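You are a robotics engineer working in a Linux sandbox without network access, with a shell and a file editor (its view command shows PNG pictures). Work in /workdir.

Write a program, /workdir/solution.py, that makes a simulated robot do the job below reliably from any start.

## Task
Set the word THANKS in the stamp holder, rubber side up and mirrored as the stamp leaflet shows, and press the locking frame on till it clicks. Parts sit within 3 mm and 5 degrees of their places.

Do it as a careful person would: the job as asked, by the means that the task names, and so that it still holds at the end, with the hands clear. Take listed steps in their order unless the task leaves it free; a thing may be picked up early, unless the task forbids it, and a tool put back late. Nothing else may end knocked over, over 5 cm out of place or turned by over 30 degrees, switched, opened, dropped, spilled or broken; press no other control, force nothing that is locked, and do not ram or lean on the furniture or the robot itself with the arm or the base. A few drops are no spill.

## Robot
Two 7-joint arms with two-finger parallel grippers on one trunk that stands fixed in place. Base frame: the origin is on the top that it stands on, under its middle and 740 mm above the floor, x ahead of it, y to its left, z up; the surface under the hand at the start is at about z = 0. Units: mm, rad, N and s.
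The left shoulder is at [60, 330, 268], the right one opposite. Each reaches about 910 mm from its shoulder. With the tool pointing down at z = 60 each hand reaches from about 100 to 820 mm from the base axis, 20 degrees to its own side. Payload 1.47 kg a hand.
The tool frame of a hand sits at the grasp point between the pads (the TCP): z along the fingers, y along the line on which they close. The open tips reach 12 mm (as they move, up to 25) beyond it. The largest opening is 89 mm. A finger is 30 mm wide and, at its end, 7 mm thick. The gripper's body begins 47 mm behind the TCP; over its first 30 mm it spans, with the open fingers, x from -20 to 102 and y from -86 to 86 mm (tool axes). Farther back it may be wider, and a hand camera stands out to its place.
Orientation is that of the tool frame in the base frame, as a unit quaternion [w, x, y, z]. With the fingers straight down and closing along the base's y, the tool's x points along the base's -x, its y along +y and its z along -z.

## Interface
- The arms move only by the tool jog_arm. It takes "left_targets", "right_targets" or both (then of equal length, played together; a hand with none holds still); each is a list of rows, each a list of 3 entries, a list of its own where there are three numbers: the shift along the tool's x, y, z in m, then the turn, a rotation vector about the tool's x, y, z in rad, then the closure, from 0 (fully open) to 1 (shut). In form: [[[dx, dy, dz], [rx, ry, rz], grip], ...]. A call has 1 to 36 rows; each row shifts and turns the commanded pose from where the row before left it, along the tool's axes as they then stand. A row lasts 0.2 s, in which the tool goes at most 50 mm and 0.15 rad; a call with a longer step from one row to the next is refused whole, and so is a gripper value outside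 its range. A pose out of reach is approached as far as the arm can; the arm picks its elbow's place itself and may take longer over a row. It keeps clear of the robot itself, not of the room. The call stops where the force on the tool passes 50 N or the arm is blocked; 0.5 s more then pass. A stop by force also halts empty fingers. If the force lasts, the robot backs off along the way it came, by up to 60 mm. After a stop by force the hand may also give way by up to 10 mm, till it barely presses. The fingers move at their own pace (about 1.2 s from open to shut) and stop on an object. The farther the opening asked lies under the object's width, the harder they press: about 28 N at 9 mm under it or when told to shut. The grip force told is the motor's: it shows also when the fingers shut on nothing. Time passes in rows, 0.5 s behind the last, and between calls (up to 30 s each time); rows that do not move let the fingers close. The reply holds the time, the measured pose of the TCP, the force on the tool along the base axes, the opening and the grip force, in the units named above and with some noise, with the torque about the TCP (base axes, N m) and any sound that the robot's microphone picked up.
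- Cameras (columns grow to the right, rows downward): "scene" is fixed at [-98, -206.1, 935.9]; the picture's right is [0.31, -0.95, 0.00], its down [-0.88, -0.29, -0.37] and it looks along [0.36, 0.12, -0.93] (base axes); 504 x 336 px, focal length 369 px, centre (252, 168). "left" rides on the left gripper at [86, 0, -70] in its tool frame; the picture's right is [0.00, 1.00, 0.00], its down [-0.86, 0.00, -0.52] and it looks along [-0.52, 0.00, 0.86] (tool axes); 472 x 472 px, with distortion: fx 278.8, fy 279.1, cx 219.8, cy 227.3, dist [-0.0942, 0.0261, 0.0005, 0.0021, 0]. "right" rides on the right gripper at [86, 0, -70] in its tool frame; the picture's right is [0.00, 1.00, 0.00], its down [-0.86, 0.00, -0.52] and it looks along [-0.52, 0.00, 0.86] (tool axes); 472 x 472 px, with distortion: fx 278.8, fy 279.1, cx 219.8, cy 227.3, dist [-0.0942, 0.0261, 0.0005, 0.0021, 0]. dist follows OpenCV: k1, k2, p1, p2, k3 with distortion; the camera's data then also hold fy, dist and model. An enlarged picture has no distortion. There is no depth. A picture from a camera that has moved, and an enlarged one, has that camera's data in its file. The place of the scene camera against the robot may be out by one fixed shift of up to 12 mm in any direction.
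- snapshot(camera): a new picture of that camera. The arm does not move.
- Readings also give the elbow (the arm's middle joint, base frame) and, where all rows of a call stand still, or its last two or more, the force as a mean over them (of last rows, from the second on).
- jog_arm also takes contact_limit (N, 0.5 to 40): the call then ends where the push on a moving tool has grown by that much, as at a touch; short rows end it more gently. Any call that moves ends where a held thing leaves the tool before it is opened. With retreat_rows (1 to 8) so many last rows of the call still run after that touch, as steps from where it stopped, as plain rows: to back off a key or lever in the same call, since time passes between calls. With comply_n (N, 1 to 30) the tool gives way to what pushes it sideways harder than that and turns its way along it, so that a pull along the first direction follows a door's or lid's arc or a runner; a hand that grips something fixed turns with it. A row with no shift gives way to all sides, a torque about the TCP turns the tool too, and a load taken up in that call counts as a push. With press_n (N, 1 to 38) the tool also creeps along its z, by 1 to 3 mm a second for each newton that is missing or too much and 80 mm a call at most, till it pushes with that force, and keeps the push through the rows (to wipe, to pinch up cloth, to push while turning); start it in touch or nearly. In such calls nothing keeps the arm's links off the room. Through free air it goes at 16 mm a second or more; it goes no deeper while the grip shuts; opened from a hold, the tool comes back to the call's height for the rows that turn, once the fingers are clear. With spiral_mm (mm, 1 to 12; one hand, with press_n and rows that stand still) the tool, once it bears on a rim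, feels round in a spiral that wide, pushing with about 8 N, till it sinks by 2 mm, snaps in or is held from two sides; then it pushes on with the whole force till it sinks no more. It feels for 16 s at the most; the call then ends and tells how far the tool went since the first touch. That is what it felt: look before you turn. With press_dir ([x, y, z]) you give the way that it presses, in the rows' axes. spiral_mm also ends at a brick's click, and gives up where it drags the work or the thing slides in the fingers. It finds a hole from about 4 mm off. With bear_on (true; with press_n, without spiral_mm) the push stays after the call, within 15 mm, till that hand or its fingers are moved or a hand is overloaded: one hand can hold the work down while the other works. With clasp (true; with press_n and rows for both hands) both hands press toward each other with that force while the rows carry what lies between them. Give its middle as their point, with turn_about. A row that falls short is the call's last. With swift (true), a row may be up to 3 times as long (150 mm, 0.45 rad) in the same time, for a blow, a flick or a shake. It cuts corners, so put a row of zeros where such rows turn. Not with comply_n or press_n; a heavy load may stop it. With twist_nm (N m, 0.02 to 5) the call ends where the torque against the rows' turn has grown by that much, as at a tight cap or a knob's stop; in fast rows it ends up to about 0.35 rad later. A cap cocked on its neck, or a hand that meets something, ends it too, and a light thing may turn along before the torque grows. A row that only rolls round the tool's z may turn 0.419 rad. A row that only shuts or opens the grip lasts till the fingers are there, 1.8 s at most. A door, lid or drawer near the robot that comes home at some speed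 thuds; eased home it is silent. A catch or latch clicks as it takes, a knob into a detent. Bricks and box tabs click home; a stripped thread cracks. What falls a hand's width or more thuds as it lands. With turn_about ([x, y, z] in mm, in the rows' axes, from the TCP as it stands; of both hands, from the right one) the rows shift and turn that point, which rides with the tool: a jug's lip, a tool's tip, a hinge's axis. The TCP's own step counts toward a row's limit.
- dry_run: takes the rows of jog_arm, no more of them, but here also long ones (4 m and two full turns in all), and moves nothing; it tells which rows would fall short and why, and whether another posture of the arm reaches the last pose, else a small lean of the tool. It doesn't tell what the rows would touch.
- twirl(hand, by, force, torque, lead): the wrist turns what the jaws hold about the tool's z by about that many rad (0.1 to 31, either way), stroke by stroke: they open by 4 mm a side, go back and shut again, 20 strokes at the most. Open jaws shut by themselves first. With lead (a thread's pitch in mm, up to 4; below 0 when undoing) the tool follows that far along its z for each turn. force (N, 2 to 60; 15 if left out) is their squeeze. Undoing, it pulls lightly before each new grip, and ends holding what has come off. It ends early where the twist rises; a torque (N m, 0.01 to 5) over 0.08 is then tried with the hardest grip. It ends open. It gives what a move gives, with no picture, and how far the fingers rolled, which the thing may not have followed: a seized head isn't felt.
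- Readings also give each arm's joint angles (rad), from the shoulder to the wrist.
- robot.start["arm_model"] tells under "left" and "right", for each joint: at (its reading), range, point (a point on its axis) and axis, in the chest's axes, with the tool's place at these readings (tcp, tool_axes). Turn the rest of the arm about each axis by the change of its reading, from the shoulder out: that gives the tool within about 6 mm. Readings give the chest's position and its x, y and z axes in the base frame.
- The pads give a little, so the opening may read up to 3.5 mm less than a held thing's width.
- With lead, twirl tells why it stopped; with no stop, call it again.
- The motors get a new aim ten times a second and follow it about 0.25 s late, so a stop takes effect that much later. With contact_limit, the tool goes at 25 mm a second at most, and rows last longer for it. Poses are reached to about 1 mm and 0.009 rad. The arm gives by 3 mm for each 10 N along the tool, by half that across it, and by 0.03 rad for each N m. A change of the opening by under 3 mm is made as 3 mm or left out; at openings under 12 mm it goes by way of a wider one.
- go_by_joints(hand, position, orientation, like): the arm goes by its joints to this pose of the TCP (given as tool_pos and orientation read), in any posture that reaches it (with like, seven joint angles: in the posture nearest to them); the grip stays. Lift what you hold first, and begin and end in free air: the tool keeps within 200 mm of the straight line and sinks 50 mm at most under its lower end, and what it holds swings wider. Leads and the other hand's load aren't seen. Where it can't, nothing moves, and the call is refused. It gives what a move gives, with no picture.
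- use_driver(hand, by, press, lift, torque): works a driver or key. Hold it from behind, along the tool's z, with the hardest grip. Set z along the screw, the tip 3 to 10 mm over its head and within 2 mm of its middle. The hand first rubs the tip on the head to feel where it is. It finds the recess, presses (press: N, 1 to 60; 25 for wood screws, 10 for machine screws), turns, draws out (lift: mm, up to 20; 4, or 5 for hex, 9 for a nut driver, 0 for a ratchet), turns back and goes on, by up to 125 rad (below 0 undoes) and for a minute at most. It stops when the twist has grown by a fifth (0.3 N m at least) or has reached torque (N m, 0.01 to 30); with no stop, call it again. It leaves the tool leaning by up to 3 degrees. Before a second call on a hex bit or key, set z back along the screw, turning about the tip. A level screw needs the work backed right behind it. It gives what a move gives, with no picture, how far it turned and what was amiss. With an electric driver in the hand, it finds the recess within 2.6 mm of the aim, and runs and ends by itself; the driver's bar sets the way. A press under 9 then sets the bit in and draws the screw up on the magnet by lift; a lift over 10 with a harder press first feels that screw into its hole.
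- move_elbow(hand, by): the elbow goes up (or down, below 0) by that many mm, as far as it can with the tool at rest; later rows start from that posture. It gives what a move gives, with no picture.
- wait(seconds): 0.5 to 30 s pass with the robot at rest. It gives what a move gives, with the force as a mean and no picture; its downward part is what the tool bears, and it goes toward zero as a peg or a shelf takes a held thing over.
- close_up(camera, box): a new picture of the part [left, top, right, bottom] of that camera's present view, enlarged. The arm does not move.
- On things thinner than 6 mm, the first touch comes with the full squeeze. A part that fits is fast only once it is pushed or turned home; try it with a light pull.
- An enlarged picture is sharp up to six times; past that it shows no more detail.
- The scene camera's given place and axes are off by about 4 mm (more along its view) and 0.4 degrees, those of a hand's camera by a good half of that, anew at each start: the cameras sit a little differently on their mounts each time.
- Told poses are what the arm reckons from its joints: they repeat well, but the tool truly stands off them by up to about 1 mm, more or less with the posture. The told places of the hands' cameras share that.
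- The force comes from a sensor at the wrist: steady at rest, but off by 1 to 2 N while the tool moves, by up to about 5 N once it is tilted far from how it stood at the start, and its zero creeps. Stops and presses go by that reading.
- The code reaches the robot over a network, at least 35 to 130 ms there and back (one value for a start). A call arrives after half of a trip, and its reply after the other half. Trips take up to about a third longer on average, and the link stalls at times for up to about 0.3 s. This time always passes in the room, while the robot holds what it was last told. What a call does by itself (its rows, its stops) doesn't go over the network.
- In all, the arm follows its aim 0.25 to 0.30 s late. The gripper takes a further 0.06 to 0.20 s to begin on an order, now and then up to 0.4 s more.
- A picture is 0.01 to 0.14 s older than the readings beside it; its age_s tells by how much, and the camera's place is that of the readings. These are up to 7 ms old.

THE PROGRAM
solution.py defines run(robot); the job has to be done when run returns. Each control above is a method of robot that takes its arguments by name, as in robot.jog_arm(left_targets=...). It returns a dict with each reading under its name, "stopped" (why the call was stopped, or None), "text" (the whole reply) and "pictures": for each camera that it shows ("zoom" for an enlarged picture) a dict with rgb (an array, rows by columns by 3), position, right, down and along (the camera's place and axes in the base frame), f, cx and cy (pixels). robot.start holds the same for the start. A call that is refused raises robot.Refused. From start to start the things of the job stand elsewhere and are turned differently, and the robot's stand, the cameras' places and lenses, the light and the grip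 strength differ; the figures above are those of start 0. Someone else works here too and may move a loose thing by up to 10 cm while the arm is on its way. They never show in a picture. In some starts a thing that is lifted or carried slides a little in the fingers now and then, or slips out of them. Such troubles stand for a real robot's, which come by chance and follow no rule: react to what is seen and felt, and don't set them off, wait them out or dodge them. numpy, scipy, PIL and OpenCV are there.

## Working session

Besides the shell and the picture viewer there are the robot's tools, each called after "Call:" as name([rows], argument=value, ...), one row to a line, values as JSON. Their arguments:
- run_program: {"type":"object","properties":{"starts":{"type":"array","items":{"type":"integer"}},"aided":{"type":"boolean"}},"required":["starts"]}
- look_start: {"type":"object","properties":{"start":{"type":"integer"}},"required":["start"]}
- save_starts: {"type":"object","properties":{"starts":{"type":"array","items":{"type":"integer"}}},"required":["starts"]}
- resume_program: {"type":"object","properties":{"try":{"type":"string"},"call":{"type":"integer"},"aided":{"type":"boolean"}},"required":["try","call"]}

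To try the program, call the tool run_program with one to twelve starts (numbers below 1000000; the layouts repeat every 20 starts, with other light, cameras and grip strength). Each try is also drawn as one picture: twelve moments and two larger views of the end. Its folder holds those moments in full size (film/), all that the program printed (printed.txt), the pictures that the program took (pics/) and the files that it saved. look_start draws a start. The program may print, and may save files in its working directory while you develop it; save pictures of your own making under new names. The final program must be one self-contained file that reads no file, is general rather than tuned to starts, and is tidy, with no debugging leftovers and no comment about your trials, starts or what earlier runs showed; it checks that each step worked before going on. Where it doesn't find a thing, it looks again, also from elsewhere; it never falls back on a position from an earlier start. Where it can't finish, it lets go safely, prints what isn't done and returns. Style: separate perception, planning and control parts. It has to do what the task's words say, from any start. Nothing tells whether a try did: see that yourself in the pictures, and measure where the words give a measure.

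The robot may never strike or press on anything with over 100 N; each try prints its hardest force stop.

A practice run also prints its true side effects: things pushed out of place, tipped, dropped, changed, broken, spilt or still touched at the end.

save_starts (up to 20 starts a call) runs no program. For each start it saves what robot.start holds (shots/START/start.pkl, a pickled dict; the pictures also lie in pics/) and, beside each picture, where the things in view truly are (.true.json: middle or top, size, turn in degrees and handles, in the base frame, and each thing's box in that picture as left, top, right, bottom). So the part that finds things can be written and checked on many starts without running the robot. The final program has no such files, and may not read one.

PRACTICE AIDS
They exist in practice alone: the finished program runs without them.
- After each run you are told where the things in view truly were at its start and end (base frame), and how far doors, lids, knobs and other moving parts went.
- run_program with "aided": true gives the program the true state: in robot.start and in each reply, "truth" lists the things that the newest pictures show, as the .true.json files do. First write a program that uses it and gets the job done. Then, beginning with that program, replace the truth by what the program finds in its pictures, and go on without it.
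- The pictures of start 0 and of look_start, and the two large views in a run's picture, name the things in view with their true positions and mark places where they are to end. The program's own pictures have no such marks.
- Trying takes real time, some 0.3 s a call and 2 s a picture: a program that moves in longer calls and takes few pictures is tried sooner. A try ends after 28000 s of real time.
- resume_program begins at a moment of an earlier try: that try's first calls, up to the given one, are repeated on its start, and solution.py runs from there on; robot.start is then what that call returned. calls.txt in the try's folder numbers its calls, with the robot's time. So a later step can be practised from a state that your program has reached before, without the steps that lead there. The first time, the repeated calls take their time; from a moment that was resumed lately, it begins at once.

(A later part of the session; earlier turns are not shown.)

```bash
cd /workdir && cat dev/src/p3_find.py dev/src/p4_scene.py
```

```text
def tones(rgb):
    """Lightness and two colour differences, in which a colour cast is a mere offset."""
    red, green, blue = np.moveaxis(np.log(np.asarray(rgb, np.float32) + 6), -1, 0)
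    return np.stack([0.15 * (red + green + blue), red - green, (red + green - 2 * blue) * 0.577], -1)


class Pattern:
    """What something flat looks like from above, drawn in its own frame."""

    def __init__(self, half, step, colour):
        self.step = step
        self.half = np.round(np.divide(half, step)).astype(int)
        self.fine = np.full((*(8 * (2 * self.half[::-1] + 1)), 3), colour, np.uint8)

    def spot(self, point):
        return tuple(np.round(8 * (np.divide(point, self.step) + self.half + 0.5) - 0.5).astype(int).tolist())

    def patch(self, half, colour, middle=(0, 0)):
        cv2.rectangle(self.fine, self.spot(np.subtract(middle, half)), self.spot(np.add(middle, half)), colour, -1)
        return self

    def strokes(self, lines, width, colour):
        for line in lines:
            cv2.polylines(self.fine, [np.array([self.spot(p) for p in line])], False, colour, round(8 * width / self.step))
        return self

    def search(self, view, centre, radius, yaws, look=tones):
        """The best match for each yaw on the level of the centre, as (score, pose), the best first."""
        drawn = look(cv2.GaussianBlur(cv2.resize(self.fine, None, fx=1 / 8, fy=1 / 8, interpolation=cv2.INTER_AREA),
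                                      (0, 0), 0.6))
        image = look(cv2.GaussianBlur(view.rgb, (0, 0), max(0.5, 0.5 * self.step * view.scale(centre))))
        margin = int(radius / self.step)
        reach = self.half + margin
        results = []
        for yaw in yaws:
            frame = level_pose(*centre, yaw)
            scores = cv2.matchTemplate(view.flattened(image, frame, reach, self.step), drawn, cv2.TM_CCOEFF_NORMED)
            _, score, _, spot = cv2.minMaxLoc(np.nan_to_num(scores))
            results.append((score, frame @ pose(at=(*((np.array(spot) - margin) * self.step), 0))))
        return sorted(results, key=lambda result: -result[0])


def make_patterns():
    mat_half = (BOARD_HALF[0] - RAIL_WIDTH, BOARD_HALF[1])
    holder = Pattern(np.add(HOLDER_HALF, 9), 2, MAT_COLOUR).patch(HOLDER_HALF, WOOD_COLOUR)
    for index in range(len(WORD)):
        holder.patch(POCKET_HALF, POCKET_COLOUR, (pocket_x(index), 0))
    patterns = {
        BOARD: Pattern(np.add(mat_half, 16), 4, TABLE_COLOUR).patch(mat_half, MAT_COLOUR),
        HOLDER: holder,
        FRAME: Pattern(np.add(FRAME_HALF, 9), 2, MAT_COLOUR).patch(FRAME_HALF, PAPER_COLOUR)
        .patch(FRAME_WINDOW, MAT_COLOUR),
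        LEAFLET: Pattern((LEAFLET_HALF_WIDTH + 30, 18), 3, TABLE_COLOUR)
        .patch((LEAFLET_HALF_WIDTH, 20), PAPER_COLOUR, (0, 20)),
    }
    for letter, lines in STROKES.items():
        patterns[letter] = (Pattern(PEG_BODY, 0.5, (100,) * 3).patch(PEG_PAD, PAPER_COLOUR)
                            .strokes(lines, STROKE_WIDTH, (55,) * 3))
    return patterns


PATTERNS = make_patterns()


def find_board(view, centre):
    """The board's pose, with its y pointing away from the robot."""
    score, at = PATTERNS[BOARD].search(view, (*centre, MAT_TOP), 260, np.arange(-126, -53, 3) * DEG)[0]
    if score < 0.3:
        return None
    return fit_pose([view], BOARD, shifted(at, -Z * MAT_TOP), reaches=(8, 5, 3)).pose


def white_balance(view, board):
    """The gains that give the mat its own colour."""
    grid = np.stack(np.meshgrid(np.arange(-190, 191, 8), np.arange(-100, 101, 8), [MAT_TOP]), -1).reshape(-1, 3)
    points = apply(board, grid)
    return MAT_COLOUR / np.median(sample(view.smooth, view.project(points[view.shows(points)])[None])[0], axis=0)


def find_leaflet(view, board):
    yaws = heading(board[:3, 0]) + np.arange(-20, 21) * DEG
    centre = apply(board, (0, BOARD_HALF[1] + 90, 0))
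    matches = PATTERNS[LEAFLET].search(view, centre, 190, yaws, look=lambda rgb: tones(rgb)[..., 1:] @ np.float32([-1, 1]))
    return matches[0][1] if matches[0][0] > 0.4 else None


def find_bar(view, shape, centre, radius):
    """The holder's or the frame's rough pose on the mat, from a view of the whole of it; or None."""
    height = HOLDER_HEIGHT if shape is HOLDER else FRAME_HEIGHT
    score, at = PATTERNS[shape].search(view, (*centre[:2], MAT_TOP + height), radius, np.arange(-180, 0, 4) * DEG)[0]
    note('bar', shape is HOLDER, score, at[:3, 3])  # DEV
    return shifted(at, -Z * height) if score > 0.35 else None


def track(views, shape, last, blockers=(), freedom=ON_LEVEL, enough=0.92):
    """The fit of something that lies within some millimetres of a pose."""
    best = fit_pose(views, shape, last, freedom, (1.5, 0.8, 0.5), blockers=blockers)
    for nudge in sorted(itertools.product(range(-9, 10, 3), (-4, 0, 4), [0]), key=np.linalg.norm):
        if best.support > enough or best.count == 0:
            break
        fit = fit_pose(views, shape, last @ pose(at=nudge), freedom, (4, 2.5, 1.5, 0.8, 0.5), blockers=blockers)
        best = max(best, fit, key=lambda option: option.support)
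    return best


def paint_map(view, letter, slack=1.0):
    """How much each pixel looks like the paint of a letter's peg, from 0 to 1."""
    hue, leeway, pale, full = PAINTS[letter]
    _, a, b = np.moveaxis(tones(view.smooth), -1, 0)
    off = np.abs(wrap(np.arctan2(b, a) - hue * DEG)) / (slack * leeway * DEG)
    bright = np.clip((view.smooth.max(-1) - 20) / 15, 0, 1)
    return np.clip(3 - 3 * off, 0, 1) * np.clip((np.hypot(a, b) - pale) / (full - pale), 0, 1) * bright


def paint_spots(view, letter, level, allowed, count=8):
    """Places on a level where a view shows a peg's paint, as (amount, point), the likeliest first."""
    size = 9 * view.scale(view.on_level(view.size / 2, level))
    amount = cv2.GaussianBlur(paint_map(view, letter).astype(np.float32), (0, 0), size)
    peaks = np.argwhere((amount >= cv2.dilate(amount, np.ones((int(2 * size) | 1,) * 2))) & (amount > 0.015))
    points = view.on_level(peaks[:, ::-1], level)
    keep = view.shows(points, 0) & allowed(points)
    return sorted(zip(amount[tuple(peaks.T)][keep], points[keep]), key=lambda spot: -spot[0])[:count]


def resting(axes, point, level):
    """A peg turned in a given way that rests on a level, with its middle over a point."""
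    at = pose(axes, np.r_[point[:2], 0] - axes @ PEG_MIDDLE)
    return shifted(at, Z * (level - lowest_of(at)))


def lowest_of(peg):
    return apply(peg, PEG_CORNERS)[:, 2].min()


def middle_of(peg):
    return apply(peg, PEG_MIDDLE)


def stands(peg):
    return peg[2, 2] > np.cos(12 * DEG)


UPRIGHT, ON_SIDE, ON_HEAD = np.eye(3), turn(Y * np.pi / 2), turn(X * np.pi)
ON_SHOULDER = turn(X * (np.pi / 2 + np.arctan((PEG_FOOT[1] - PEG_BODY[1]) / (PEG_BODY_TOP - PEG_SHOULDER))))
RESTS = (UPRIGHT, ON_SIDE, ON_SHOULDER, ON_HEAD)
LEANING = [turn(Y * tilt * DEG) @ turn(Z * roll * DEG) for tilt in range(15, 166, 15) for roll in (0, 45, 90, 135)]


def grey(rgb):
    return np.float32(rgb).min(-1)


def shows_letter(view, peg):
    return unit(apply(inverse(peg), view.eye) - Z * PEG_HEIGHT)[2] > 0.35


def turned_round(view, letter, peg):
    """Whether a view shows the dark strokes of a peg's letter half a turn from where its pose has them."""
    if letter in SAME_UPSIDE_DOWN or not shows_letter(view, peg):
        return False
    points = np.vstack([np.linspace((*a, PEG_HEIGHT), (*b, PEG_HEIGHT), 12)
                        for stroke in STROKES[letter] for a, b in zip(stroke, stroke[1:])])
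    as_posed, turned = (grey(sample(view.smooth, view.project(apply(at, points))[None])).mean() for at in (peg, peg @ HALF_TURN))
    return turned < 0.9 * as_posed


def standing_guesses(view, letter, near, levels):
    """Poses of a standing peg whose letter matches the view."""
    yaws = np.arange(0, 180 if letter in SAME_UPSIDE_DOWN else 360, 8) * DEG
    guesses = []
    for level in levels:
        centre = view.on_level(view.project(near + Z * 10), level + PEG_PAD_TOP + 0.7)
        score, at = PATTERNS[letter].search(view, centre, 26, yaws, look=grey)[0]
        if score > 0.45:
            guesses.append(shifted(at, -Z * (PEG_PAD_TOP + 0.7)))
    return guesses


class Blob:
    """The pixels of a peg near a point: those more like its paint than like anything around it."""

    def __init__(self, view, letter, near):
        self.view, self.near, self.shrink = view, near, max(1, int(view.scale(near) / 1.5))
        size = view.size // self.shrink

        def small(image):
            return cv2.resize(image, tuple(size), interpolation=cv2.INTER_AREA)

        paint, colour = small(paint_map(view, letter)), tones(small(view.smooth))[..., 1:]
        pixels = np.stack(np.meshgrid(*(np.arange(n) for n in size)), -1) * self.shrink
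        offset = (pixels - view.project(near)) / view.scale(near)
        away, sector = np.linalg.norm(offset, axis=-1), np.round(np.arctan2(offset[..., 1], offset[..., 0]) * 1.5)
        seed, rim = (paint > 0.5) & (away < 28), (paint < 0.1) & (away > 28) & (away < 42)
        self.mask = np.zeros_like(seed)
        if seed.sum() >= 20 and rim.any():
            around = [np.median(colour[rim & (sector == k)], axis=0) for k in np.unique(sector[rim])]
            unlike_around = np.linalg.norm(colour[..., None, :] - around, axis=-1).min(-1)
            alike = np.linalg.norm(colour - np.median(colour[seed], axis=0), axis=-1) < 1.3 * unlike_around
            alike |= small(paint_map(view, letter, slack=2.2)) > 0.8
            labels = cv2.connectedComponents(cv2.morphologyEx(np.uint8(alike), cv2.MORPH_OPEN, np.ones((3, 3))))[1]
            votes = np.bincount(labels[seed], minlength=2)[1:]
            self.mask = (labels == 1 + votes.argmax()) & votes.any()

    def outline(self, at, with_pad):
        """A peg in a pose as the view would show it, with or without its pad, whose grey may pass for paint."""
        image = np.zeros(self.mask.shape, np.uint8)
        foot, body, pad, _ = PEG.boxes
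        shows_pad = apply(inverse(at), self.view.eye)[2] > PEG_PAD_TOP
        for box, value in [(foot, 1), (body, 1)] + [(pad, int(with_pad))] * int(shows_pad):
            corners = (self.view.project(apply(at, box.corners())) + 0.5) / self.shrink - 0.5
            cv2.fillConvexPoly(image, cv2.convexHull(np.round(16 * corners).astype(np.int32)), value, shift=4)
        return image > 0

    def overlap(self, at, pads=(False, True)):
        outlines = [self.outline(at, with_pad) for with_pad in pads]
        return max((outline & self.mask).sum() / max((outline | self.mask).sum(), 1) for outline in outlines)

    def centre_of(self, mask):
        moments = cv2.moments(np.uint8(mask))
        return (np.array([moments['m10'], moments['m01']]) / max(moments['m00'], 1) + 0.5) * self.shrink - 0.5

    def guesses(self, rests, levels):
        """The poses that best match the blob, two for each way to rest and each level, the best first."""
        guesses, centre = [], self.centre_of(self.mask)
        for level, rest in itertools.product(levels if self.mask.any() else (), rests):
            middle = self.view.on_level(centre, middle_of(resting(rest, self.near, level))[2])
            options = []
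            for yaw, with_pad in itertools.product(np.arange(0, 360, 10) * DEG, (False, True)):
                at = resting(turn(Z * yaw) @ rest, middle, level)
                if shows_letter(self.view, at) or not with_pad:
                    at = shifted(at, middle - self.view.on_level(self.centre_of(self.outline(at, with_pad)), middle[2]))
                    options.append((self.overlap(at, [with_pad]), yaw, at))
            options.sort(key=lambda option: -option[0])
            guesses += [options[0], next(option for option in options if abs(wrap(option[1] - options[0][1])) > 60 * DEG)]
        return [at for score, _, at in sorted(guesses, key=lambda guess: -guess[0]) if score > 0.5]


def find_peg(view, letter, near, scene, last=None):
    """The fit of a letter's peg near a point, whether it stands, lies or leans on something; or None."""
    levels, blockers, blob = scene.levels_near(near), scene.blockers([letter]), Blob(view, letter, near)
    options = []

    def consider(guesses, freedom, reaches, handicap=0.0):
        for at in guesses:
            shape = LETTERED[letter] if shows_letter(view, at) else PEG
            fit = fit_pose([view], shape, at, freedom, reaches, blockers=blockers)
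            if turned_round(view, letter, fit.pose):
                fit = fit_pose([view], shape, fit.pose @ HALF_TURN, freedom, reaches, blockers=blockers)
            if fit.support > 0.4 and fit.count > 40:
                misfit = min(scene.misfit(fit.pose), 15)
                options.append((fit.support + blob.overlap(fit.pose) - 0.02 * misfit - handicap, fit))

    def best_rating():
        return max((rating for rating, _ in options), default=0.0)

    standing = standing_guesses(view, letter, near, levels)
    consider(standing, ON_LEVEL, (1.5, 0.8, 0.5))
    if last is not None:
        nudged = [shifted(last, (x, y, 0)) for x in (-2, 0, 2) for y in (-2, 0, 2)]
        consider(nudged, ON_LEVEL, (2, 1.2, 0.6))
        if scene.is_propped(last):
            consider(nudged, ANY_WAY, (2, 1.2, 0.8, 0.5))
    if not any(fit.support > 0.7 for _, fit in options):
        consider(blob.guesses(RESTS, levels), ON_LEVEL, (3, 2, 1.2, 0.6))
    if best_rating() < 1.45 and len(levels) > 1 and not any(fit.support > 0.82 for _, fit in options):
        consider(standing + blob.guesses(LEANING, [np.mean(levels)])[:24], ANY_WAY, (3, 2, 1.2, 0.8, 0.5), 0.15)
    note('  peg', letter, [(round(r, 2), round(f.support, 2), int(np.degrees(np.arccos(min(1, f.pose[2, 2]))))) for r, f in sorted(options, key=lambda o: -o[0])[:3]])  # DEV
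    rating, fit = max(options, key=lambda option: option[0], default=(0.0, None))
    return fit if rating > 0.95 or fit and fit.support > 0.68 else None


def is_seated(view, letter, scene):
    """Whether a view shows a letter's peg at the bottom of its pocket and the right way round."""
    at = scene.holder @ seat(letter)
    fit = fit_pose([view], LETTERED[letter], at, (1, 1, 4, 0.05, 0.05, 0.05), (1.5, 1, 0.6, 0.4),
                   blockers=scene.blockers([letter, BOARD]))
    head = pose(at=Z * PEG_HEIGHT)
    note('seated?', letter, apply(inverse(at @ head) @ fit.pose @ head, (0, 0, 0)), round(fit.support, 2))  # DEV
    in_place = np.less(gap(fit.pose @ head, at @ head), (2.2, 4 * DEG)).all()
    return fit.support > 0.68 and in_place and not turned_round(view, letter, fit.pose)


def find_held(views, shape, tool, part_in_tool, blockers=()):
    """The fit of a part between the fingers, which may have slid along them or swung about their line."""
    def slid(along_x, along_z, swing, across=0.0):
        return tool @ pose(turn(Y * swing), (along_x, across, 20 + along_z)) @ pose(at=(0, 0, -20)) @ part_in_tool

    def promise(at):
        matches = match_edges(views[0], shape, at, 0.8, blockers)
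        return np.minimum(matches.strength, 2 * EDGE_CLEAR).sum() / (len(matches.points) + 20)

    def fitted(at):
        return fit_pose(views, shape, at, (3, 0.7, 3, 0.01, 0.1, 0.01), (0.9, 0.6, 0.4, 0.3), tool[:3, :3], blockers)

    def rating(fit):
        distance, angle = gap(fit.pose, tool @ part_in_tool)
        return fit.support * fit.count / (fit.count + 10) - 0.01 * min(distance + 20 * angle, 6)

    nudges = [(0, 0, 0), (0, 0, 0, 0.6), (0, 0, 0, -0.6), (0.6, 0.5, 0), (-0.6, -0.5, 0), (0, 0, 0.04), (0, 0, -0.04)]
    fits = [fitted(slid(*nudge)) for nudge in nudges]
    if max(fit.support for fit in fits) < 0.86:
        slides = itertools.product(np.arange(-6, 7, 1.5), np.arange(-3, 10, 1.5), (0, -0.1, 0.1, -0.25, 0.25, -0.45, 0.45))
        fits += [fitted(at) for at in sorted((slid(*slide) for slide in slides), key=promise, reverse=True)[:16]]
    for _ in range(2):
        best = max(fits, key=rating).pose
        fits += [fitted(best @ inverse(tool @ part_in_tool) @ slid(*nudge)) for nudge in nudges[1:]]
    return max(fits, key=rating)


class Scene:
    """What is known of the things on the table. A thing without a pose has to be looked for."""

    def __init__(self):
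        self.board = self.leaflet = self.holder = self.frame = None
        self.loose = {}
        self.seated = set()

    def pegs(self):
        seated = {letter: self.holder @ seat(letter) for letter in self.seated if self.holder is not None}
        return {**self.loose, **seated}

    def parts(self, without=()):
        """Shapes and poses of the known things; those left out are named by their letter or their shape."""
        named = [(shape, shape, at) for shape, at in
                 ((BOARD, self.board), (LEAFLET, self.leaflet), (HOLDER, self.holder), (FRAME, self.frame))]
        named += [(letter, PEG, at) for letter, at in self.pegs().items()]
        return [(shape, at) for name, shape, at in named if at is not None and name not in without]

    def solids(self, without=()):
        return [box for shape, at in self.parts(without) for box in shape.solids(at)]

    def blockers(self, without=()):
        """Boxes that hide edges from a camera, but not those of a thing that stands on them."""
        return [box for shape, at in self.parts([*without, LEAFLET])
                for box in shape.solids(at, 1.0 if shape is PEG else -0.5)]

    def levels_under(self, points):
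        """The height of what lies under each point."""
        levels = np.zeros(len(points))
        for box in self.solids(without=[*WORD, LEAFLET]):
            inside = box.distance(np.c_[points[:, :2], np.full(len(points), box.pose[2, 3])]) < 0
            levels[inside] = np.maximum(levels[inside], box.pose[2, 3] + box.half[2])
        for letter in WORD * (self.holder is not None):
            floor = self.holder @ seat(letter)
            levels[(np.abs(apply(inverse(floor), points)[:, :2]) < POCKET_HALF).all(1)] = floor[2, 3]
        return levels

    def levels_near(self, point):
        """The heights on which a peg seen at about this point may rest."""
        around = point + 7 * np.array([(x, y, 0) for x in range(-4, 5) for y in range(-4, 5)])
        return sorted(set(np.round(self.levels_under(around))))

    def misfit(self, peg):
        """How far a peg's pose is from resting on what lies under it."""
        points = apply(peg, PEG_SKIN)
        return abs((points[:, 2] - self.levels_under(points)).min() - PEG_SKIN_DEPTH)

    def is_propped(self, peg):
        """Whether a peg leans on something, rather than standing or lying flat."""
        return min(abs(angle_between(peg[:3, 2], Z) - np.arccos(rest[2, 2])) for rest in RESTS) > 0.5 * DEG or self.misfit(peg) > 1

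    def frame_height(self):
        """How far the frame lies above its seat on the holder; infinite unless it is down around the pegs."""
        if self.frame is None or self.holder is None:
            return np.inf
        corners = FRAME_CORNERS * np.where(self.frame[:3, 0] @ self.holder[:3, 0] < 0, (-1, -1, 1), 1)
        off = apply(inverse(self.holder @ FRAME_SEAT) @ self.frame, corners) - FRAME_CORNERS
        return off[:, 2].mean() if np.abs(off[:, :2]).max() < 3 and off[:, 2].max() < 12 else np.inf
```

```bash
cd /workdir && cat dev/src/p5_plan.py dev/src/p6_control.py
```

```text
# ======================================================================================
# Planning
# ======================================================================================

DOWN = np.diag([1.0, -1.0, -1.0])
WIDEST, FINGER_HALF_WIDTH, FINGER_LENGTH = 89.0, 15.0, 37.0
WORKER, HELPER = 'right', 'left'
PRESS_OPENING = 25.0
CARRY_HEIGHTS = (125.0, 160.0, 210.0, 280.0, 360.0)
HUBS = ((250, 140, 220), (250, 260, 330), (200, 520, 340))
# By how much the fingers open wider than a part, and what that costs.
SPARE_OPENINGS = ((14, 0), (9, 8))


def tool_axes(azimuth, tilt=0.0):
    """Fingers down, the camera's side toward an azimuth; a tilt lifts the camera."""
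    return turn(Z * azimuth) @ DOWN @ turn(Y * tilt)


def lean_and_azimuth(axes):
    """A tool's orientation as a turn about the vertical followed by a lean away from it."""
    lean = unit(np.cross(-Z, axes[:, 2])) * angle_between(-Z, axes[:, 2])
    return lean, heading(turn(-lean) @ axes[:, 0])


def finger_reach(opening):
    return float(np.interp(opening, (38, 46, 67, WIDEST), (25, 23.2, 19.5, 12)))


def finger_boxes(opening):
    tip, half, wide = finger_reach(opening), opening / 2, FINGER_HALF_WIDTH
    steps = ((7, 0, 8), (13, 8, FINGER_LENGTH), (24, FINGER_LENGTH, 62))
    return [Box((-wide, side * half, tip - near), (wide, side * (half + thick), tip - far))
            for side in (-1, 1) for thick, near, far in steps]


def finger_shade(tool, opening):
    """The room next to shut fingers, where their edges and those of a held part cannot be told apart."""
    return [Box((-FINGER_HALF_WIDTH, side * (opening / 2 - 2.3), -10), (FINGER_HALF_WIDTH, side * (opening / 2 + 5), 24), tool)
            for side in (-1, 1)]


class ArmModel:
    """An arm's joints and the room that its hand takes."""

    SPARE_ANGLE = 0.2

    def __init__(self, model, chest, mount):
        self.zero, self.range = np.array(model['at']), np.array(model['range'])
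        self.points, self.axes = apply(chest, model['point']), np.array(model['axis']) @ chest[:3, :3].T
        self.tool = chest @ pose(np.transpose(model['tool_axes']), model['tcp'])
        self.shoulder = self.points[0]
        self.mount = mount
        self.body = [Box((-24, -64, -100), (27, 64, -45)), Box((-42, -52, -290), (42, 52, -100)),
                     Box((-66, -30, -125), (-36, 30, -83)), Box((20, -22, -105), (mount[0, 3], 22, -72)),
                     Box((-18, -18, -30), (18, 18, 5), mount)]

    def forward(self, joints):
        """The tool's pose, and a point on each joint's axis with that axis."""
        rotation, shift, points, axes = np.eye(3), np.zeros(3), [], []
        for angle, point, axis in zip(joints - self.zero, self.points, self.axes):
            points.append(rotation @ point + shift)
            axes.append(rotation @ axis)
            rotation = rotation @ turn(axis * angle)
            shift = points[-1] - rotation @ point
        return pose(rotation, shift) @ self.tool, np.array(points), np.array(axes)

    def solve(self, target, joints):
        """Joint angles for a tool pose, with the elbow upright, reached from the given ones; or None."""
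        joints = np.array(joints, float)
        for _ in range(25):
            tool, points, axes = self.forward(joints)
            miss = np.r_[(target[:3, 3] - tool[:3, 3]) / 300, turn_vector(target[:3, :3] @ tool[:3, :3].T),
                         -0.15 * joints[2]]
            slope = np.vstack([np.cross(axes, tool[:3, 3] - points).T / 300, axes.T, 0.15 * np.eye(7)[2]])
            step = np.linalg.solve(slope.T @ slope + 1e-3 * np.eye(7), slope.T @ miss)
            joints += step / max(1.0, np.abs(step).max() / 0.6)
            if np.abs(miss[:6]).max() < 0.01 and np.abs(step).max() < 0.05:
                return joints
        return None

    def strain(self, joints):
        """0 for an easy posture, rising toward a joint's end or a straight wrist, and infinite beyond."""
        if joints is None:
            return np.inf
        spare = min((joints - self.range[:, 0]).min(), (self.range[:, 1] - joints).min(), joints[5])
        return np.inf if spare < self.SPARE_ANGLE else max(0.0, 0.6 - spare)

    def posture(self, target):
        seed = self.zero.copy()
        seed[0] += self.axes[0, 2] * (heading(target[:3, 3] - self.shoulder) - heading(self.tool[:3, 3] - self.shoulder))
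        tool, _, axes = self.forward(seed)
        seed[6] += axes[6, 2] * wrap(lean_and_azimuth(target[:3, :3])[1] - lean_and_azimuth(tool[:3, :3])[1])
        joints = self.solve(target, seed)
        if joints is not None:
            joints[6] = wrap(joints[6])
        return joints

    @functools.lru_cache(maxsize=None)
    def skin(self, opening):
        """Points on the hand, and for each by how many grades it needs more room than a fingertip."""
        fingers = np.vstack([box.skin(3 if box.pose[2, 3] > -15 else 7) for box in finger_boxes(opening)])
        body = np.vstack([box.skin(13) for box in self.body])
        return np.vstack([fingers, body]), np.repeat((0, 2), (len(fingers), len(body)))

    def limbs(self, joints):
        """Points around the elbow, the forearm and the wrist."""
        points = self.forward(joints)[1]
        middles = np.vstack([points[2], np.linspace(points[3], points[4], 7), points[6]])
        return (middles[:, None] + 60 * unit(np.array(list(itertools.product((-1, 0, 1), repeat=3))))).reshape(-1, 3)


class Relief:
    """The height of the obstacles over the table, swollen by each of several margins (its grades).

    The arms also keep away from the wall on the right and from the shelf over the table's far side.
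    """

    WALL, SHELF_FRONT, SHELF_UNDERSIDE = -590, 415, 555
    MARGINS = (1.5, 3, 5, 7.5, 10, 13)
    CORNER, SIZE = np.array([-100, -650]), np.array([800, 1300])

    def __init__(self, boxes, columns):
        heights = np.zeros(self.SIZE[::-1], np.float32)
        outlines = [(corners[:, 2].max(), corners[:, :2]) for corners in (box.corners() for box in boxes)]
        circle = np.array([turn(Z * angle)[:2, 0] for angle in np.arange(24) * np.pi / 12])
        outlines += [(top, middle[:2] + radius * circle) for middle, radius, top in columns]
        for top, outline in sorted(outlines, key=lambda pair: pair[0]):
            cv2.fillConvexPoly(heights, cv2.convexHull(np.int32(np.round(16 * (outline - self.CORNER)))), top, shift=4)
        self.layers, swollen = [], 0
        for margin in self.MARGINS:
            size = 2 * (int(margin) - swollen) + 1
            heights, swollen = cv2.dilate(heights, cv2.getStructuringElement(cv2.MORPH_ELLIPSE, (size, size))), int(margin)
            self.layers.append(heights + margin)
        self.layers = np.array(self.layers)

    def clear(self, points, grades):
        if (points[:, 1] < self.WALL).any() or ((points[:, 0] > self.SHELF_FRONT) & (points[:, 2] > self.SHELF_UNDERSIDE)).any():
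            return False
        cells = np.clip(np.rint(points[:, :2] - self.CORNER).astype(int), 0, self.SIZE - 1)
        return bool((points[:, 2] >= self.layers[grades, cells[:, 1], cells[:, 0]]).all())

    def crowding(self, points, extra_grades):
        """0 where the points have ample room, more where they have little, and infinite where they have none."""
        for grade, cost in enumerate((np.inf, 18.0, 10.0, 4.0)):
            if not self.clear(points, grade + extra_grades):
                return cost
        return 0.0


def cheapest_first(options, extra_cost):
    """Go through (cost, option) pairs by their cost plus an extra one, which is worked out only when needed."""
    heap = [(cost, index, False) for index, (cost, _) in enumerate(options)]
    heapq.heapify(heap)
    while heap:
        cost, index, complete = heapq.heappop(heap)
        if complete:
            yield options[index][1]
        elif np.isfinite(extra := extra_cost(options[index][1])):
            heapq.heappush(heap, (cost + extra, index, True))


@dataclass
class Grasp:
    """A way to take a part: the tool's pose in the part's frame, the width gripped and the opening before."""
    hand: str
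    tool: np.ndarray
    width: float
    opening: float


def squared(part_in_tool):
    """A part's pose in the tool once the fingers have shut on it and pushed it square and to their middle."""
    axes = part_in_tool[:3, :3]
    across = axes[:, np.abs(axes[1]).argmax()]
    across = across * np.sign(across[1])
    pads = pose(at=(0, 0, 20))
    result = pads @ pose(turn(unit(np.cross(across, Y)) * angle_between(across, Y))) @ inverse(pads) @ part_in_tool
    return shifted(result, -Y * result[1, 3])


@functools.lru_cache(maxsize=None)
def peg_grips(spin, pitch):
    """The places for fingers that come to a peg from one direction, as (cost, tool pose, width).

    Angles are in degrees. The cost grows as the pads cover less of the peg.
    """
    axes = tool_axes(spin * DEG, pitch * DEG)
    closing = int(spin % 180 == 0)

    def face(half, low, high):
        ticks = np.arange(0.5 - half[1 - closing], half[1 - closing]), np.arange(low + 0.5, high)
        across, up = (part.ravel() for part in np.meshgrid(*ticks))
        return (np.outer(across, np.eye(3)[1 - closing]) + np.outer(up, Z) - PEG_MIDDLE) @ axes

    foot, body = face(PEG_FOOT, 0, PEG_SHOULDER), face(PEG_BODY, PEG_SHOULDER, PEG_BODY_TOP)
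    grips = []
    for across, depth in itertools.product(np.arange(-22.5, 23, 3), np.arange(-11, 11, 2)):
        def covered(points, margin=0.0):
            return ((np.abs(points[:, 0] - across) < FINGER_HALF_WIDTH + margin) & (points[:, 2] < depth + margin)).sum()

        if not closing:
            width, area = 2 * PEG_BODY[0], covered(foot) + covered(body)
        elif covered(foot, 3.0):
            width, area = 2 * PEG_FOOT[1], 0.6 * covered(foot)
        else:
            width, area = 2 * PEG_BODY[1], covered(body)
        if area >= 50:
            at = PEG_MIDDLE + axes @ (across, 0, depth - finger_reach(width))
            grips.append((3000 / min(area, 320) + 0.1 * abs(across), pose(axes, at), width))
    return grips


class Planner:
    """Chooses grasps, places to set a peg down, and ways through the air."""

    BEYOND_VIEW = [Box((-100, 470, 0), (700, 650, 130)), Box((450, -650, 0), (700, -450, 110))]

    def __init__(self, scene, models):
        self.scene, self.models = scene, models
        self.columns = [(np.zeros(2), 48, 1000)] + [(model.shoulder, 66, 330) for model in models.values()]
        self.ruled_out = []
        self.arm_costs = {}

    def relief(self, without=(), slimmed=0):
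        return Relief(self.BEYOND_VIEW + self.scene.solids(without), [(at, radius - slimmed, top) for at, radius, top in self.columns])

    def rule_out(self, hand, tool):
        self.ruled_out.append((hand, tool))

    def hand_cost(self, hand, tool, opening, relief):
        points, grades = self.models[hand].skin(round(opening))
        return relief.crowding(apply(tool, points), grades)

    def arm_cost(self, hand, tool, relief):
        """What it costs the arm to hold its tool in a pose; poses that are much alike share one answer."""
        key = (hand, *np.round(tool[:3, :3].ravel() * 12), *np.round(tool[:3, 3] / 25))
        if key not in self.arm_costs:
            model = self.models[hand]
            joints = model.posture(tool)
            strain = model.strain(joints)
            self.arm_costs[key] = 30 * strain if np.isfinite(strain) and relief.clear(model.limbs(joints), -1) else np.inf
        return self.arm_costs[key]

    def pose_cost(self, hand, tool, opening, relief):
        cost = self.hand_cost(hand, tool, opening, relief)
        if cost == np.inf or any(hand == other_hand and np.less(gap(tool, other), (12, 9 * DEG)).all()
                                 for other_hand, other in self.ruled_out):
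            return np.inf
        return cost + self.arm_cost(hand, tool, relief)

    def grasps_for_pocket(self, letter, peg):
        """Grasps with which a standing peg goes straight into its pocket, the best first.

        The fingers close across the row, and the camera looks at the pocket from the row's empty side.
        """
        if not stands(peg):
            return
        relief = self.relief([letter])
        options = [(cost + 0.4 * abs(pitch) + tight, Grasp(WORKER, tool, width, width + spare))
                   for spin in self.pocket_spins(letter) for pitch in range(-15, 26, 5)
                   for cost, tool, width in peg_grips(spin, pitch) for spare, tight in SPARE_OPENINGS
                   if width == 2 * PEG_BODY[1] and cost < 30]

        def extra_cost(grasp):
            seen = self.foot_seen(grasp.tool)
            if seen < 0.55 or self.room_in_row(letter, grasp.tool) < 2.2:
                return np.inf
            return 25 * (1 - seen) + self.pose_cost(WORKER, peg @ grasp.tool, grasp.opening, relief)

        yield from cheapest_first(options, extra_cost)

    def foot_seen(self, tool):
        """How much of a held peg's foot the camera sees past the fingers; it is what the peg is aimed by."""
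        side = np.sign(tool[0, 0]) * PEG_FOOT[0]
        edge = apply(inverse(tool), np.linspace((side, PEG_FOOT[1], 0), (side, PEG_FOOT[1], PEG_SHOULDER), 12))
        edge[:, 1] = np.abs(edge[:, 1])
        eye = self.models[WORKER].mount[:3, 3] * (1, 0, 1)
        return 1 - np.any([box.hides(edge, eye) for box in finger_boxes(2 * PEG_BODY[1])], axis=0).mean()

    def room_in_row(self, letter, tool):
        """The least gap from the fingers to the holder and the seated pegs, with the held peg in its pocket."""
        at = self.seated_pose(letter, tool) @ tool
        points, grades = self.models[WORKER].skin(round(2 * PEG_BODY[1]))
        points = apply(at, points[grades == 0])
        others = [self.scene.holder @ seat(other) for other in self.scene.seated]
        boxes = HOLDER.solids(self.scene.holder) + [PEG.solids(other)[1] for other in others]
        return min(box.distance(points).min() for box in boxes)

    @staticmethod
    def pocket_spins(letter):
        return (0, 180) if letter in SAME_UPSIDE_DOWN else (180,)

    def seated_pose(self, letter, tool):
        """A peg's pose in its pocket; one that reads the same upside down goes in the way that suits the grasp."""
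        at = self.scene.holder @ seat(letter)
        return at @ HALF_TURN if letter in SAME_UPSIDE_DOWN and tool[0, 0] > 0 else at

    def grasps_for_moving(self, letter, peg, upright):
        """Grasps with which a peg can be moved to a free place, to stand or else to lie there, the best first."""
        relief, spots, options = self.relief([letter]), self.free_spots(letter), []
        for spin, pitch, hand in itertools.product((0, 90, 180, 270), range(-180, 180, 5), self.models):
            axes = tool_axes(spin * DEG, pitch * DEG)
            rest = self.rest_for(axes, upright)
            turned = [peg[:3, :3] @ axes, rest @ axes]
            leans = [angle_between(option[:, 2], -Z) for option in turned]
            if abs(turned[0][2, 1]) > 0.4 or max(leans) > 76 * DEG:
                continue
            points, grades = self.models[hand].skin(30)
            sags = [(points @ option[2] - np.take(Relief.MARGINS, grades + 1)).min() for option in turned]
            ends = (shifted(peg, -Z * lowest_of(peg)), resting(rest, np.zeros(3), 0.0))
            effort = 12 * np.square(leans).sum() + 25 * (hand == HELPER)
            for cost, tool, width in peg_grips(spin, pitch):
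                if min(at[2] @ tool[:, 3] + sag for at, sag in zip(ends, sags)) > 0:
                    options += [(cost + effort + tight, Grasp(hand, tool, width, width + spare))
                                for spare, tight in SPARE_OPENINGS]
        misses = collections.Counter()
        for grasp in cheapest_first(options, lambda g: self.pose_cost(g.hand, peg @ g.tool, g.opening, relief)):
            kind = (grasp.hand, *np.round(grasp.tool[:3, :3].ravel(), 2))
            if misses[kind] < 2 and next(self.places(letter, grasp, upright, relief, spots), None) is not None:
                yield grasp
            else:
                misses[kind] += 1

    @staticmethod
    def rest_for(axes, upright):
        """How a peg that is held with these tool axes can rest with the tool leaning least."""
        if upright:
            return UPRIGHT
        lying = ON_SIDE if abs(axes[1, 1]) > 0.7 else ON_SHOULDER
        return min((lying, lying @ HALF_TURN[:3, :3]), key=lambda rest: rest[2] @ axes[:, 2])

    def free_spots(self, letter):
        """Flat places with nothing near and well apart from each other, as (cost, point)."""
        grid = np.stack(np.meshgrid(np.arange(130, 460, 12), np.arange(-372, 375, 12), [0.0]), -1).reshape(-1, 3)
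        levels = [self.scene.levels_under(grid + 24 * (turn(Z * a) @ X)) for a in np.arange(8) * np.pi / 4]
        grid[:, 2] = np.max(levels, axis=0)
        others = self.scene.solids([letter, BOARD]) + BOARD.solids(self.scene.board)[1:]
        free = np.min([box.distance(grid + 14 * Z) for box in others]
                      + [np.linalg.norm(grid[:, :2] - middle[:2], axis=1) - radius - 50
                         for middle, radius, _ in self.columns], axis=0)
        costs = 0.4 * np.maximum(0, 60 - free) + 0.04 * np.linalg.norm(grid[:, :2] - (270, -40), axis=1)
        costs[(np.ptp(levels, axis=0) > 0.5) | (grid[:, 2] > MAT_TOP + 1) | (free < 34)] = np.inf
        spots = []
        while np.isfinite(costs.min()):
            spots.append((costs.min(), grid[costs.argmin()]))
            costs[np.linalg.norm(grid - spots[-1][1], axis=1) < 50] = np.inf
        return spots

    def places(self, letter, grasp, upright, relief=None, spots=None):
        """Poses in which a held peg can be set down and is then easy to take again, the best first."""
        relief, spots = relief or self.relief([letter]), spots or self.free_spots(letter)
        rest = resting(self.rest_for(grasp.tool[:3, :3], upright), np.zeros(3), 0.0)
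        options = [(cost, level_pose(*point, yaw) @ rest) for cost, point in spots for yaw in np.arange(0, 360, 20) * DEG]
        if upright:
            retakes = [pose(tool_axes(spin * DEG), (4.5 * np.cos(spin * DEG), 0, 48)) for spin in self.pocket_spins(letter)]
        else:
            axes = tool_axes(90 * DEG * round(heading(rest[2, :2]) / (90 * DEG)) + np.pi, 65 * DEG)
            retakes = [inverse(rest) @ pose(rest[:3, :3] @ axes, apply(rest, (0, 0, 36)) + 24 * Z)]

        def extra_cost(at):
            cost = self.pose_cost(grasp.hand, at @ grasp.tool, grasp.width + 10, relief)
            return cost if cost == np.inf else cost + min(self.pose_cost(WORKER, at @ tool, 34, relief) for tool in retakes)

        yield from cheapest_first(options, extra_cost)

    def grasps_for_frame(self, frame):
        """Grasps across the frame's long sides, with the camera toward the end that goes over the last letter."""
        relief, width = self.relief([FRAME]), 2 * FRAME_HALF[1]
        spin = 0 if frame[:3, 0] @ self.scene.holder[:3, 0] < 0 else np.pi
        height = FRAME_TAB + 0.3 + finger_reach(width)
        options = [(0.4 * abs(along) + tight + 20 * turned,
                    Grasp(WORKER, pose(tool_axes(spin + turned), (along, 0, height)), width, width + spare))
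                   for along in range(-48, 49, 12) for spare, tight in SPARE_OPENINGS for turned in (0, np.pi)]
        yield from cheapest_first(options, lambda g: self.pose_cost(g.hand, frame @ g.tool, g.opening, relief))

    def frame_places(self, former):
        """Level places on the mat where the frame can lie free, the nearest to its former pose first."""
        scene = self.scene
        relief, skin = self.relief([FRAME]), Box((-92, -45, MAT_TOP + 8), (92, 45, MAT_TOP + 8.1)).skin(6)
        yaw = heading(scene.holder[:3, 0]) + np.pi * (former[:3, 0] @ scene.holder[:3, 0] < 0)
        spots = [former[:3, 3]] + [apply(scene.board, (x, y, 0)) for x in range(-105, 106, 15) for y in range(-85, 86, 10)]
        for spot in sorted(spots, key=lambda spot: np.linalg.norm(spot - former[:3, 3])):
            if relief.clear(apply(level_pose(*spot[:2], 0, yaw), skin), 0):
                yield level_pose(*spot[:2], MAT_TOP, yaw)

    def swing_is_free(self, hand, start, end, points, relief):
        """Whether an arm can go straight by its joints from one posture to another, with these points on its hand."""
        model = self.models[hand]
        return all(relief.clear(apply(model.forward(joints)[0], points), -1) and relief.clear(model.limbs(joints), 0)
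                   for joints in np.linspace(start, end, 2 + int(np.abs(end - start).max() / 0.04)))

    def routes(self, hand, tool, joints, goal, opening, load):
        """Ways to a pose over a goal, as the height to rise to and the stops to swing to, each (pose, joints)."""
        model, relief = self.models[hand], self.relief(slimmed=16)
        points = np.vstack([model.skin(round(opening))[0], load])
        outward = np.sign(model.shoulder[1])
        hubs = [model.posture(pose(tool_axes(-outward), (x, outward * y, z))) for x, y, z in HUBS]
        for hub, height in itertools.product([None, *hubs], CARRY_HEIGHTS):
            first, last = lifted_to(tool, height), lifted_to(goal, height)
            start, end = joints if first[2, 3] < tool[2, 3] + 1 else model.solve(first, joints), model.posture(last)
            if start is None or np.isinf(model.strain(end)):
                continue
            stops = [(last, end)]
            if hub is not None:
                via = np.r_[hub[:6], (start[6] + end[6]) / 2]
                stops.insert(0, (model.forward(via)[0], via))
            postures = [start] + [posture for _, posture in stops]
            if all(self.swing_is_free(hand, a, b, points, relief) for a, b in zip(postures, postures[1:])):
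                yield height, stops


ROW_SHIFT, ROW_TURN = 36.0, 0.125


def line(start, end, step=ROW_SHIFT):
    """Poses from a start to an end, in steps that fit a row each."""
    distance, angle = gap(start, end)
    count = int(np.ceil(max(distance / step, angle / ROW_TURN) - 1e-6))
    return [blend(start, end, (index + 1) / count) for index in range(count)]


def lifted_to(at, height):
    return shifted(at, Z * max(0.0, height - at[2, 3]))


# ======================================================================================
# Control
# ======================================================================================

class Mishap(Exception):
    """A step did not work out; the job takes stock and tries again."""


class Refusal(Mishap):
    """The robot would not carry out a call."""


class Link:
    """The robot, with its latest readings."""

    def __init__(self, robot):
        self.robot = robot
        self.readings = dict(robot.start)
        self.clicks = 0

    def call(self, control, **arguments):
        try:
            reply = getattr(self.robot, control)(**arguments)
        except self.robot.Refused as refusal:
            raise Refusal(f'{control} was refused: {refusal}') from refusal
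        self.readings.update(reply)
        self.clicks += bool(re.search(r'heard:.*(snap|click)', reply.get('text', '')))
        return reply


class Arm:
    """One arm with its gripper."""

    ROWS_PER_CALL = 36

    def __init__(self, link, side):
        self.link, self.side = link, side
        self.closure = 0.0

    def reading(self, name):
        return self.link.readings[f'{self.side}_{name}']

    @property
    def tool(self):
        w, x, y, z = self.reading('orientation')
        return pose(Rotation.from_quat((x, y, z, w)).as_matrix(), self.reading('tool_pos'))

    @property
    def opening(self):
        return self.reading('opening')

    @property
    def joints(self):
        return np.array(self.reading('joint angles'))

    def rows(self, poses):
        """Rows that lead through poses; each makes up for the rounding of the one before."""
        at, rows = self.tool, []
        for target in poses:
            step = inverse(at) @ target
            shift, spin = np.round(step[:3, 3], 1), np.round(turn_vector(step), 4)
            at = at @ pose(turn(spin), shift)
            rows.append([(shift / 1000).tolist(), spin.tolist(), self.closure])
        return rows

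    def jog(self, rows, **options):
        reply = self.link.call('jog_arm', **{f'{self.side}_targets': rows}, **options)
        note('  jog', self.side[0], len(rows), options, self.tool[:3, 3], 'q', self.joints, 'F', self.reading('ft_force'), 'op', self.opening, reply['stopped'], extras(reply))  # DEV
        return reply

    def follow(self, poses, **options):
        """Go through poses; returns why the arm stopped on the way, or None."""
        rows = self.rows(poses)
        for first in range(0, len(rows), self.ROWS_PER_CALL):
            if stopped := self.jog(rows[first:first + self.ROWS_PER_CALL], **options)['stopped']:
                return stopped
        return None

    def move(self, target, step=ROW_SHIFT, **options):
        return self.follow(line(self.tool, target, step), **options)

    def travel(self, target):
        """Move through free air, unless the tool is as good as there."""
        if np.greater(gap(self.tool, target), (3, 1.5 * DEG)).any() and (stopped := self.move(target)):
            raise Mishap(f'the {self.side} arm was stopped on its way: {stopped}')

    def rise(self, height):
        return self.move(shifted(self.tool, Z * height), 25)

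    def swing(self, target, joints):
        """Go by the joints to a pose, in the posture nearest to the given one; False if the robot declines."""
        x, y, z, w = Rotation.from_matrix(target[:3, :3]).as_quat().tolist()
        try:
            reply = self.link.call('go_by_joints', hand=self.side, position=target[:3, 3].tolist(),
                                   orientation=[w, x, y, z], like=joints.tolist())
        except Refusal as refusal:
            note('  declined', refusal)  # DEV
            return False
        note('  swing', self.side[0], self.tool[:3, 3], 'q', self.joints, self.joints - joints, reply['stopped'], extras(reply))  # DEV
        if reply['stopped']:
            raise Mishap(f'the {self.side} arm was stopped on its way: {reply["stopped"]}')
        return True

    def reaches(self, poses):
        stride = int(np.ceil(len(poses) / self.ROWS_PER_CALL))
        rows = self.rows(poses[::-stride][::-1])
        text = self.link.call('dry_run', **{f'{self.side}_targets': rows})['text']
        if 'fall short' in text: note('  dry', text[:260])  # DEV
        return 'fall short' not in text

    def set_opening(self, opening):
        self.closure = round(float(np.clip(1 - opening / WIDEST, 0, 1)), 3)
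        self.jog(self.rows([self.tool]))

    def rest(self):
        self.link.call('wait', seconds=0.5)


class Camera:
    """A hand's camera, with the corrections found for its mount and its colours."""

    SMALLEST_BOX = 72

    def __init__(self, arm, picture):
        self.arm = arm
        self.mount = inverse(arm.tool) @ View(picture).told
        self.focus = np.array([picture['f'], picture.get('fy', picture['f'])])
        self.centre = np.array([picture['cx'], picture['cy']])
        self.distortion = np.array(picture.get('dist', np.zeros(5)), float)
        self.size = picture['rgb'].shape[0]
        self.mount_fix, self.balance = None, np.ones(3)

    def tool_for(self, position, along, right):
        """The tool's pose with the camera at a position, looking along a direction."""
        along = unit(np.asarray(along, float))
        down = unit(np.cross(along, right))
        return pose(np.stack([np.cross(down, along), down, along], 1), position) @ inverse(self.mount)

    def tool_facing(self, point, axes, height):
        """The tool's pose with these axes from which a point shows clear of the fingers, so far below the camera."""
        ray = axes @ self.mount[:3, :3] @ (0, -0.25, 1)
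        return pose(axes, point + ray * height / ray[2] - axes @ self.mount[:3, 3])

    def look(self, point=None, half=0.0):
        """A view of all that the camera sees, or enlarged to so many mm around a point."""
        box = [0, 0, self.size, self.size]
        if point is not None:
            local = apply(inverse(self.arm.tool @ self.mount), point)
            flat = np.clip(local[:2] / max(local[2], 1.0), -1.2, 1.2)
            radius = flat @ flat
            middle = self.centre + self.focus * flat * (1 + self.distortion[0] * radius + self.distortion[1] * radius ** 2)
            reach = int(np.clip(half * self.focus[0] / max(local[2], 1.0), self.SMALLEST_BOX / 2, self.size / 2))
            middle = np.clip(middle.astype(int), reach, self.size - reach)
            box = [*(middle - reach).tolist(), *(middle + reach).tolist()]
        picture = self.arm.link.call('close_up', camera=self.arm.side, box=box)['pictures']['zoom']
        fingers = [finger.placed(self.arm.tool, 0.8) for finger in finger_boxes(self.arm.opening)]
        return View(picture, np.eye(4) if self.mount_fix is None else self.mount_fix, self.balance, fingers)
```

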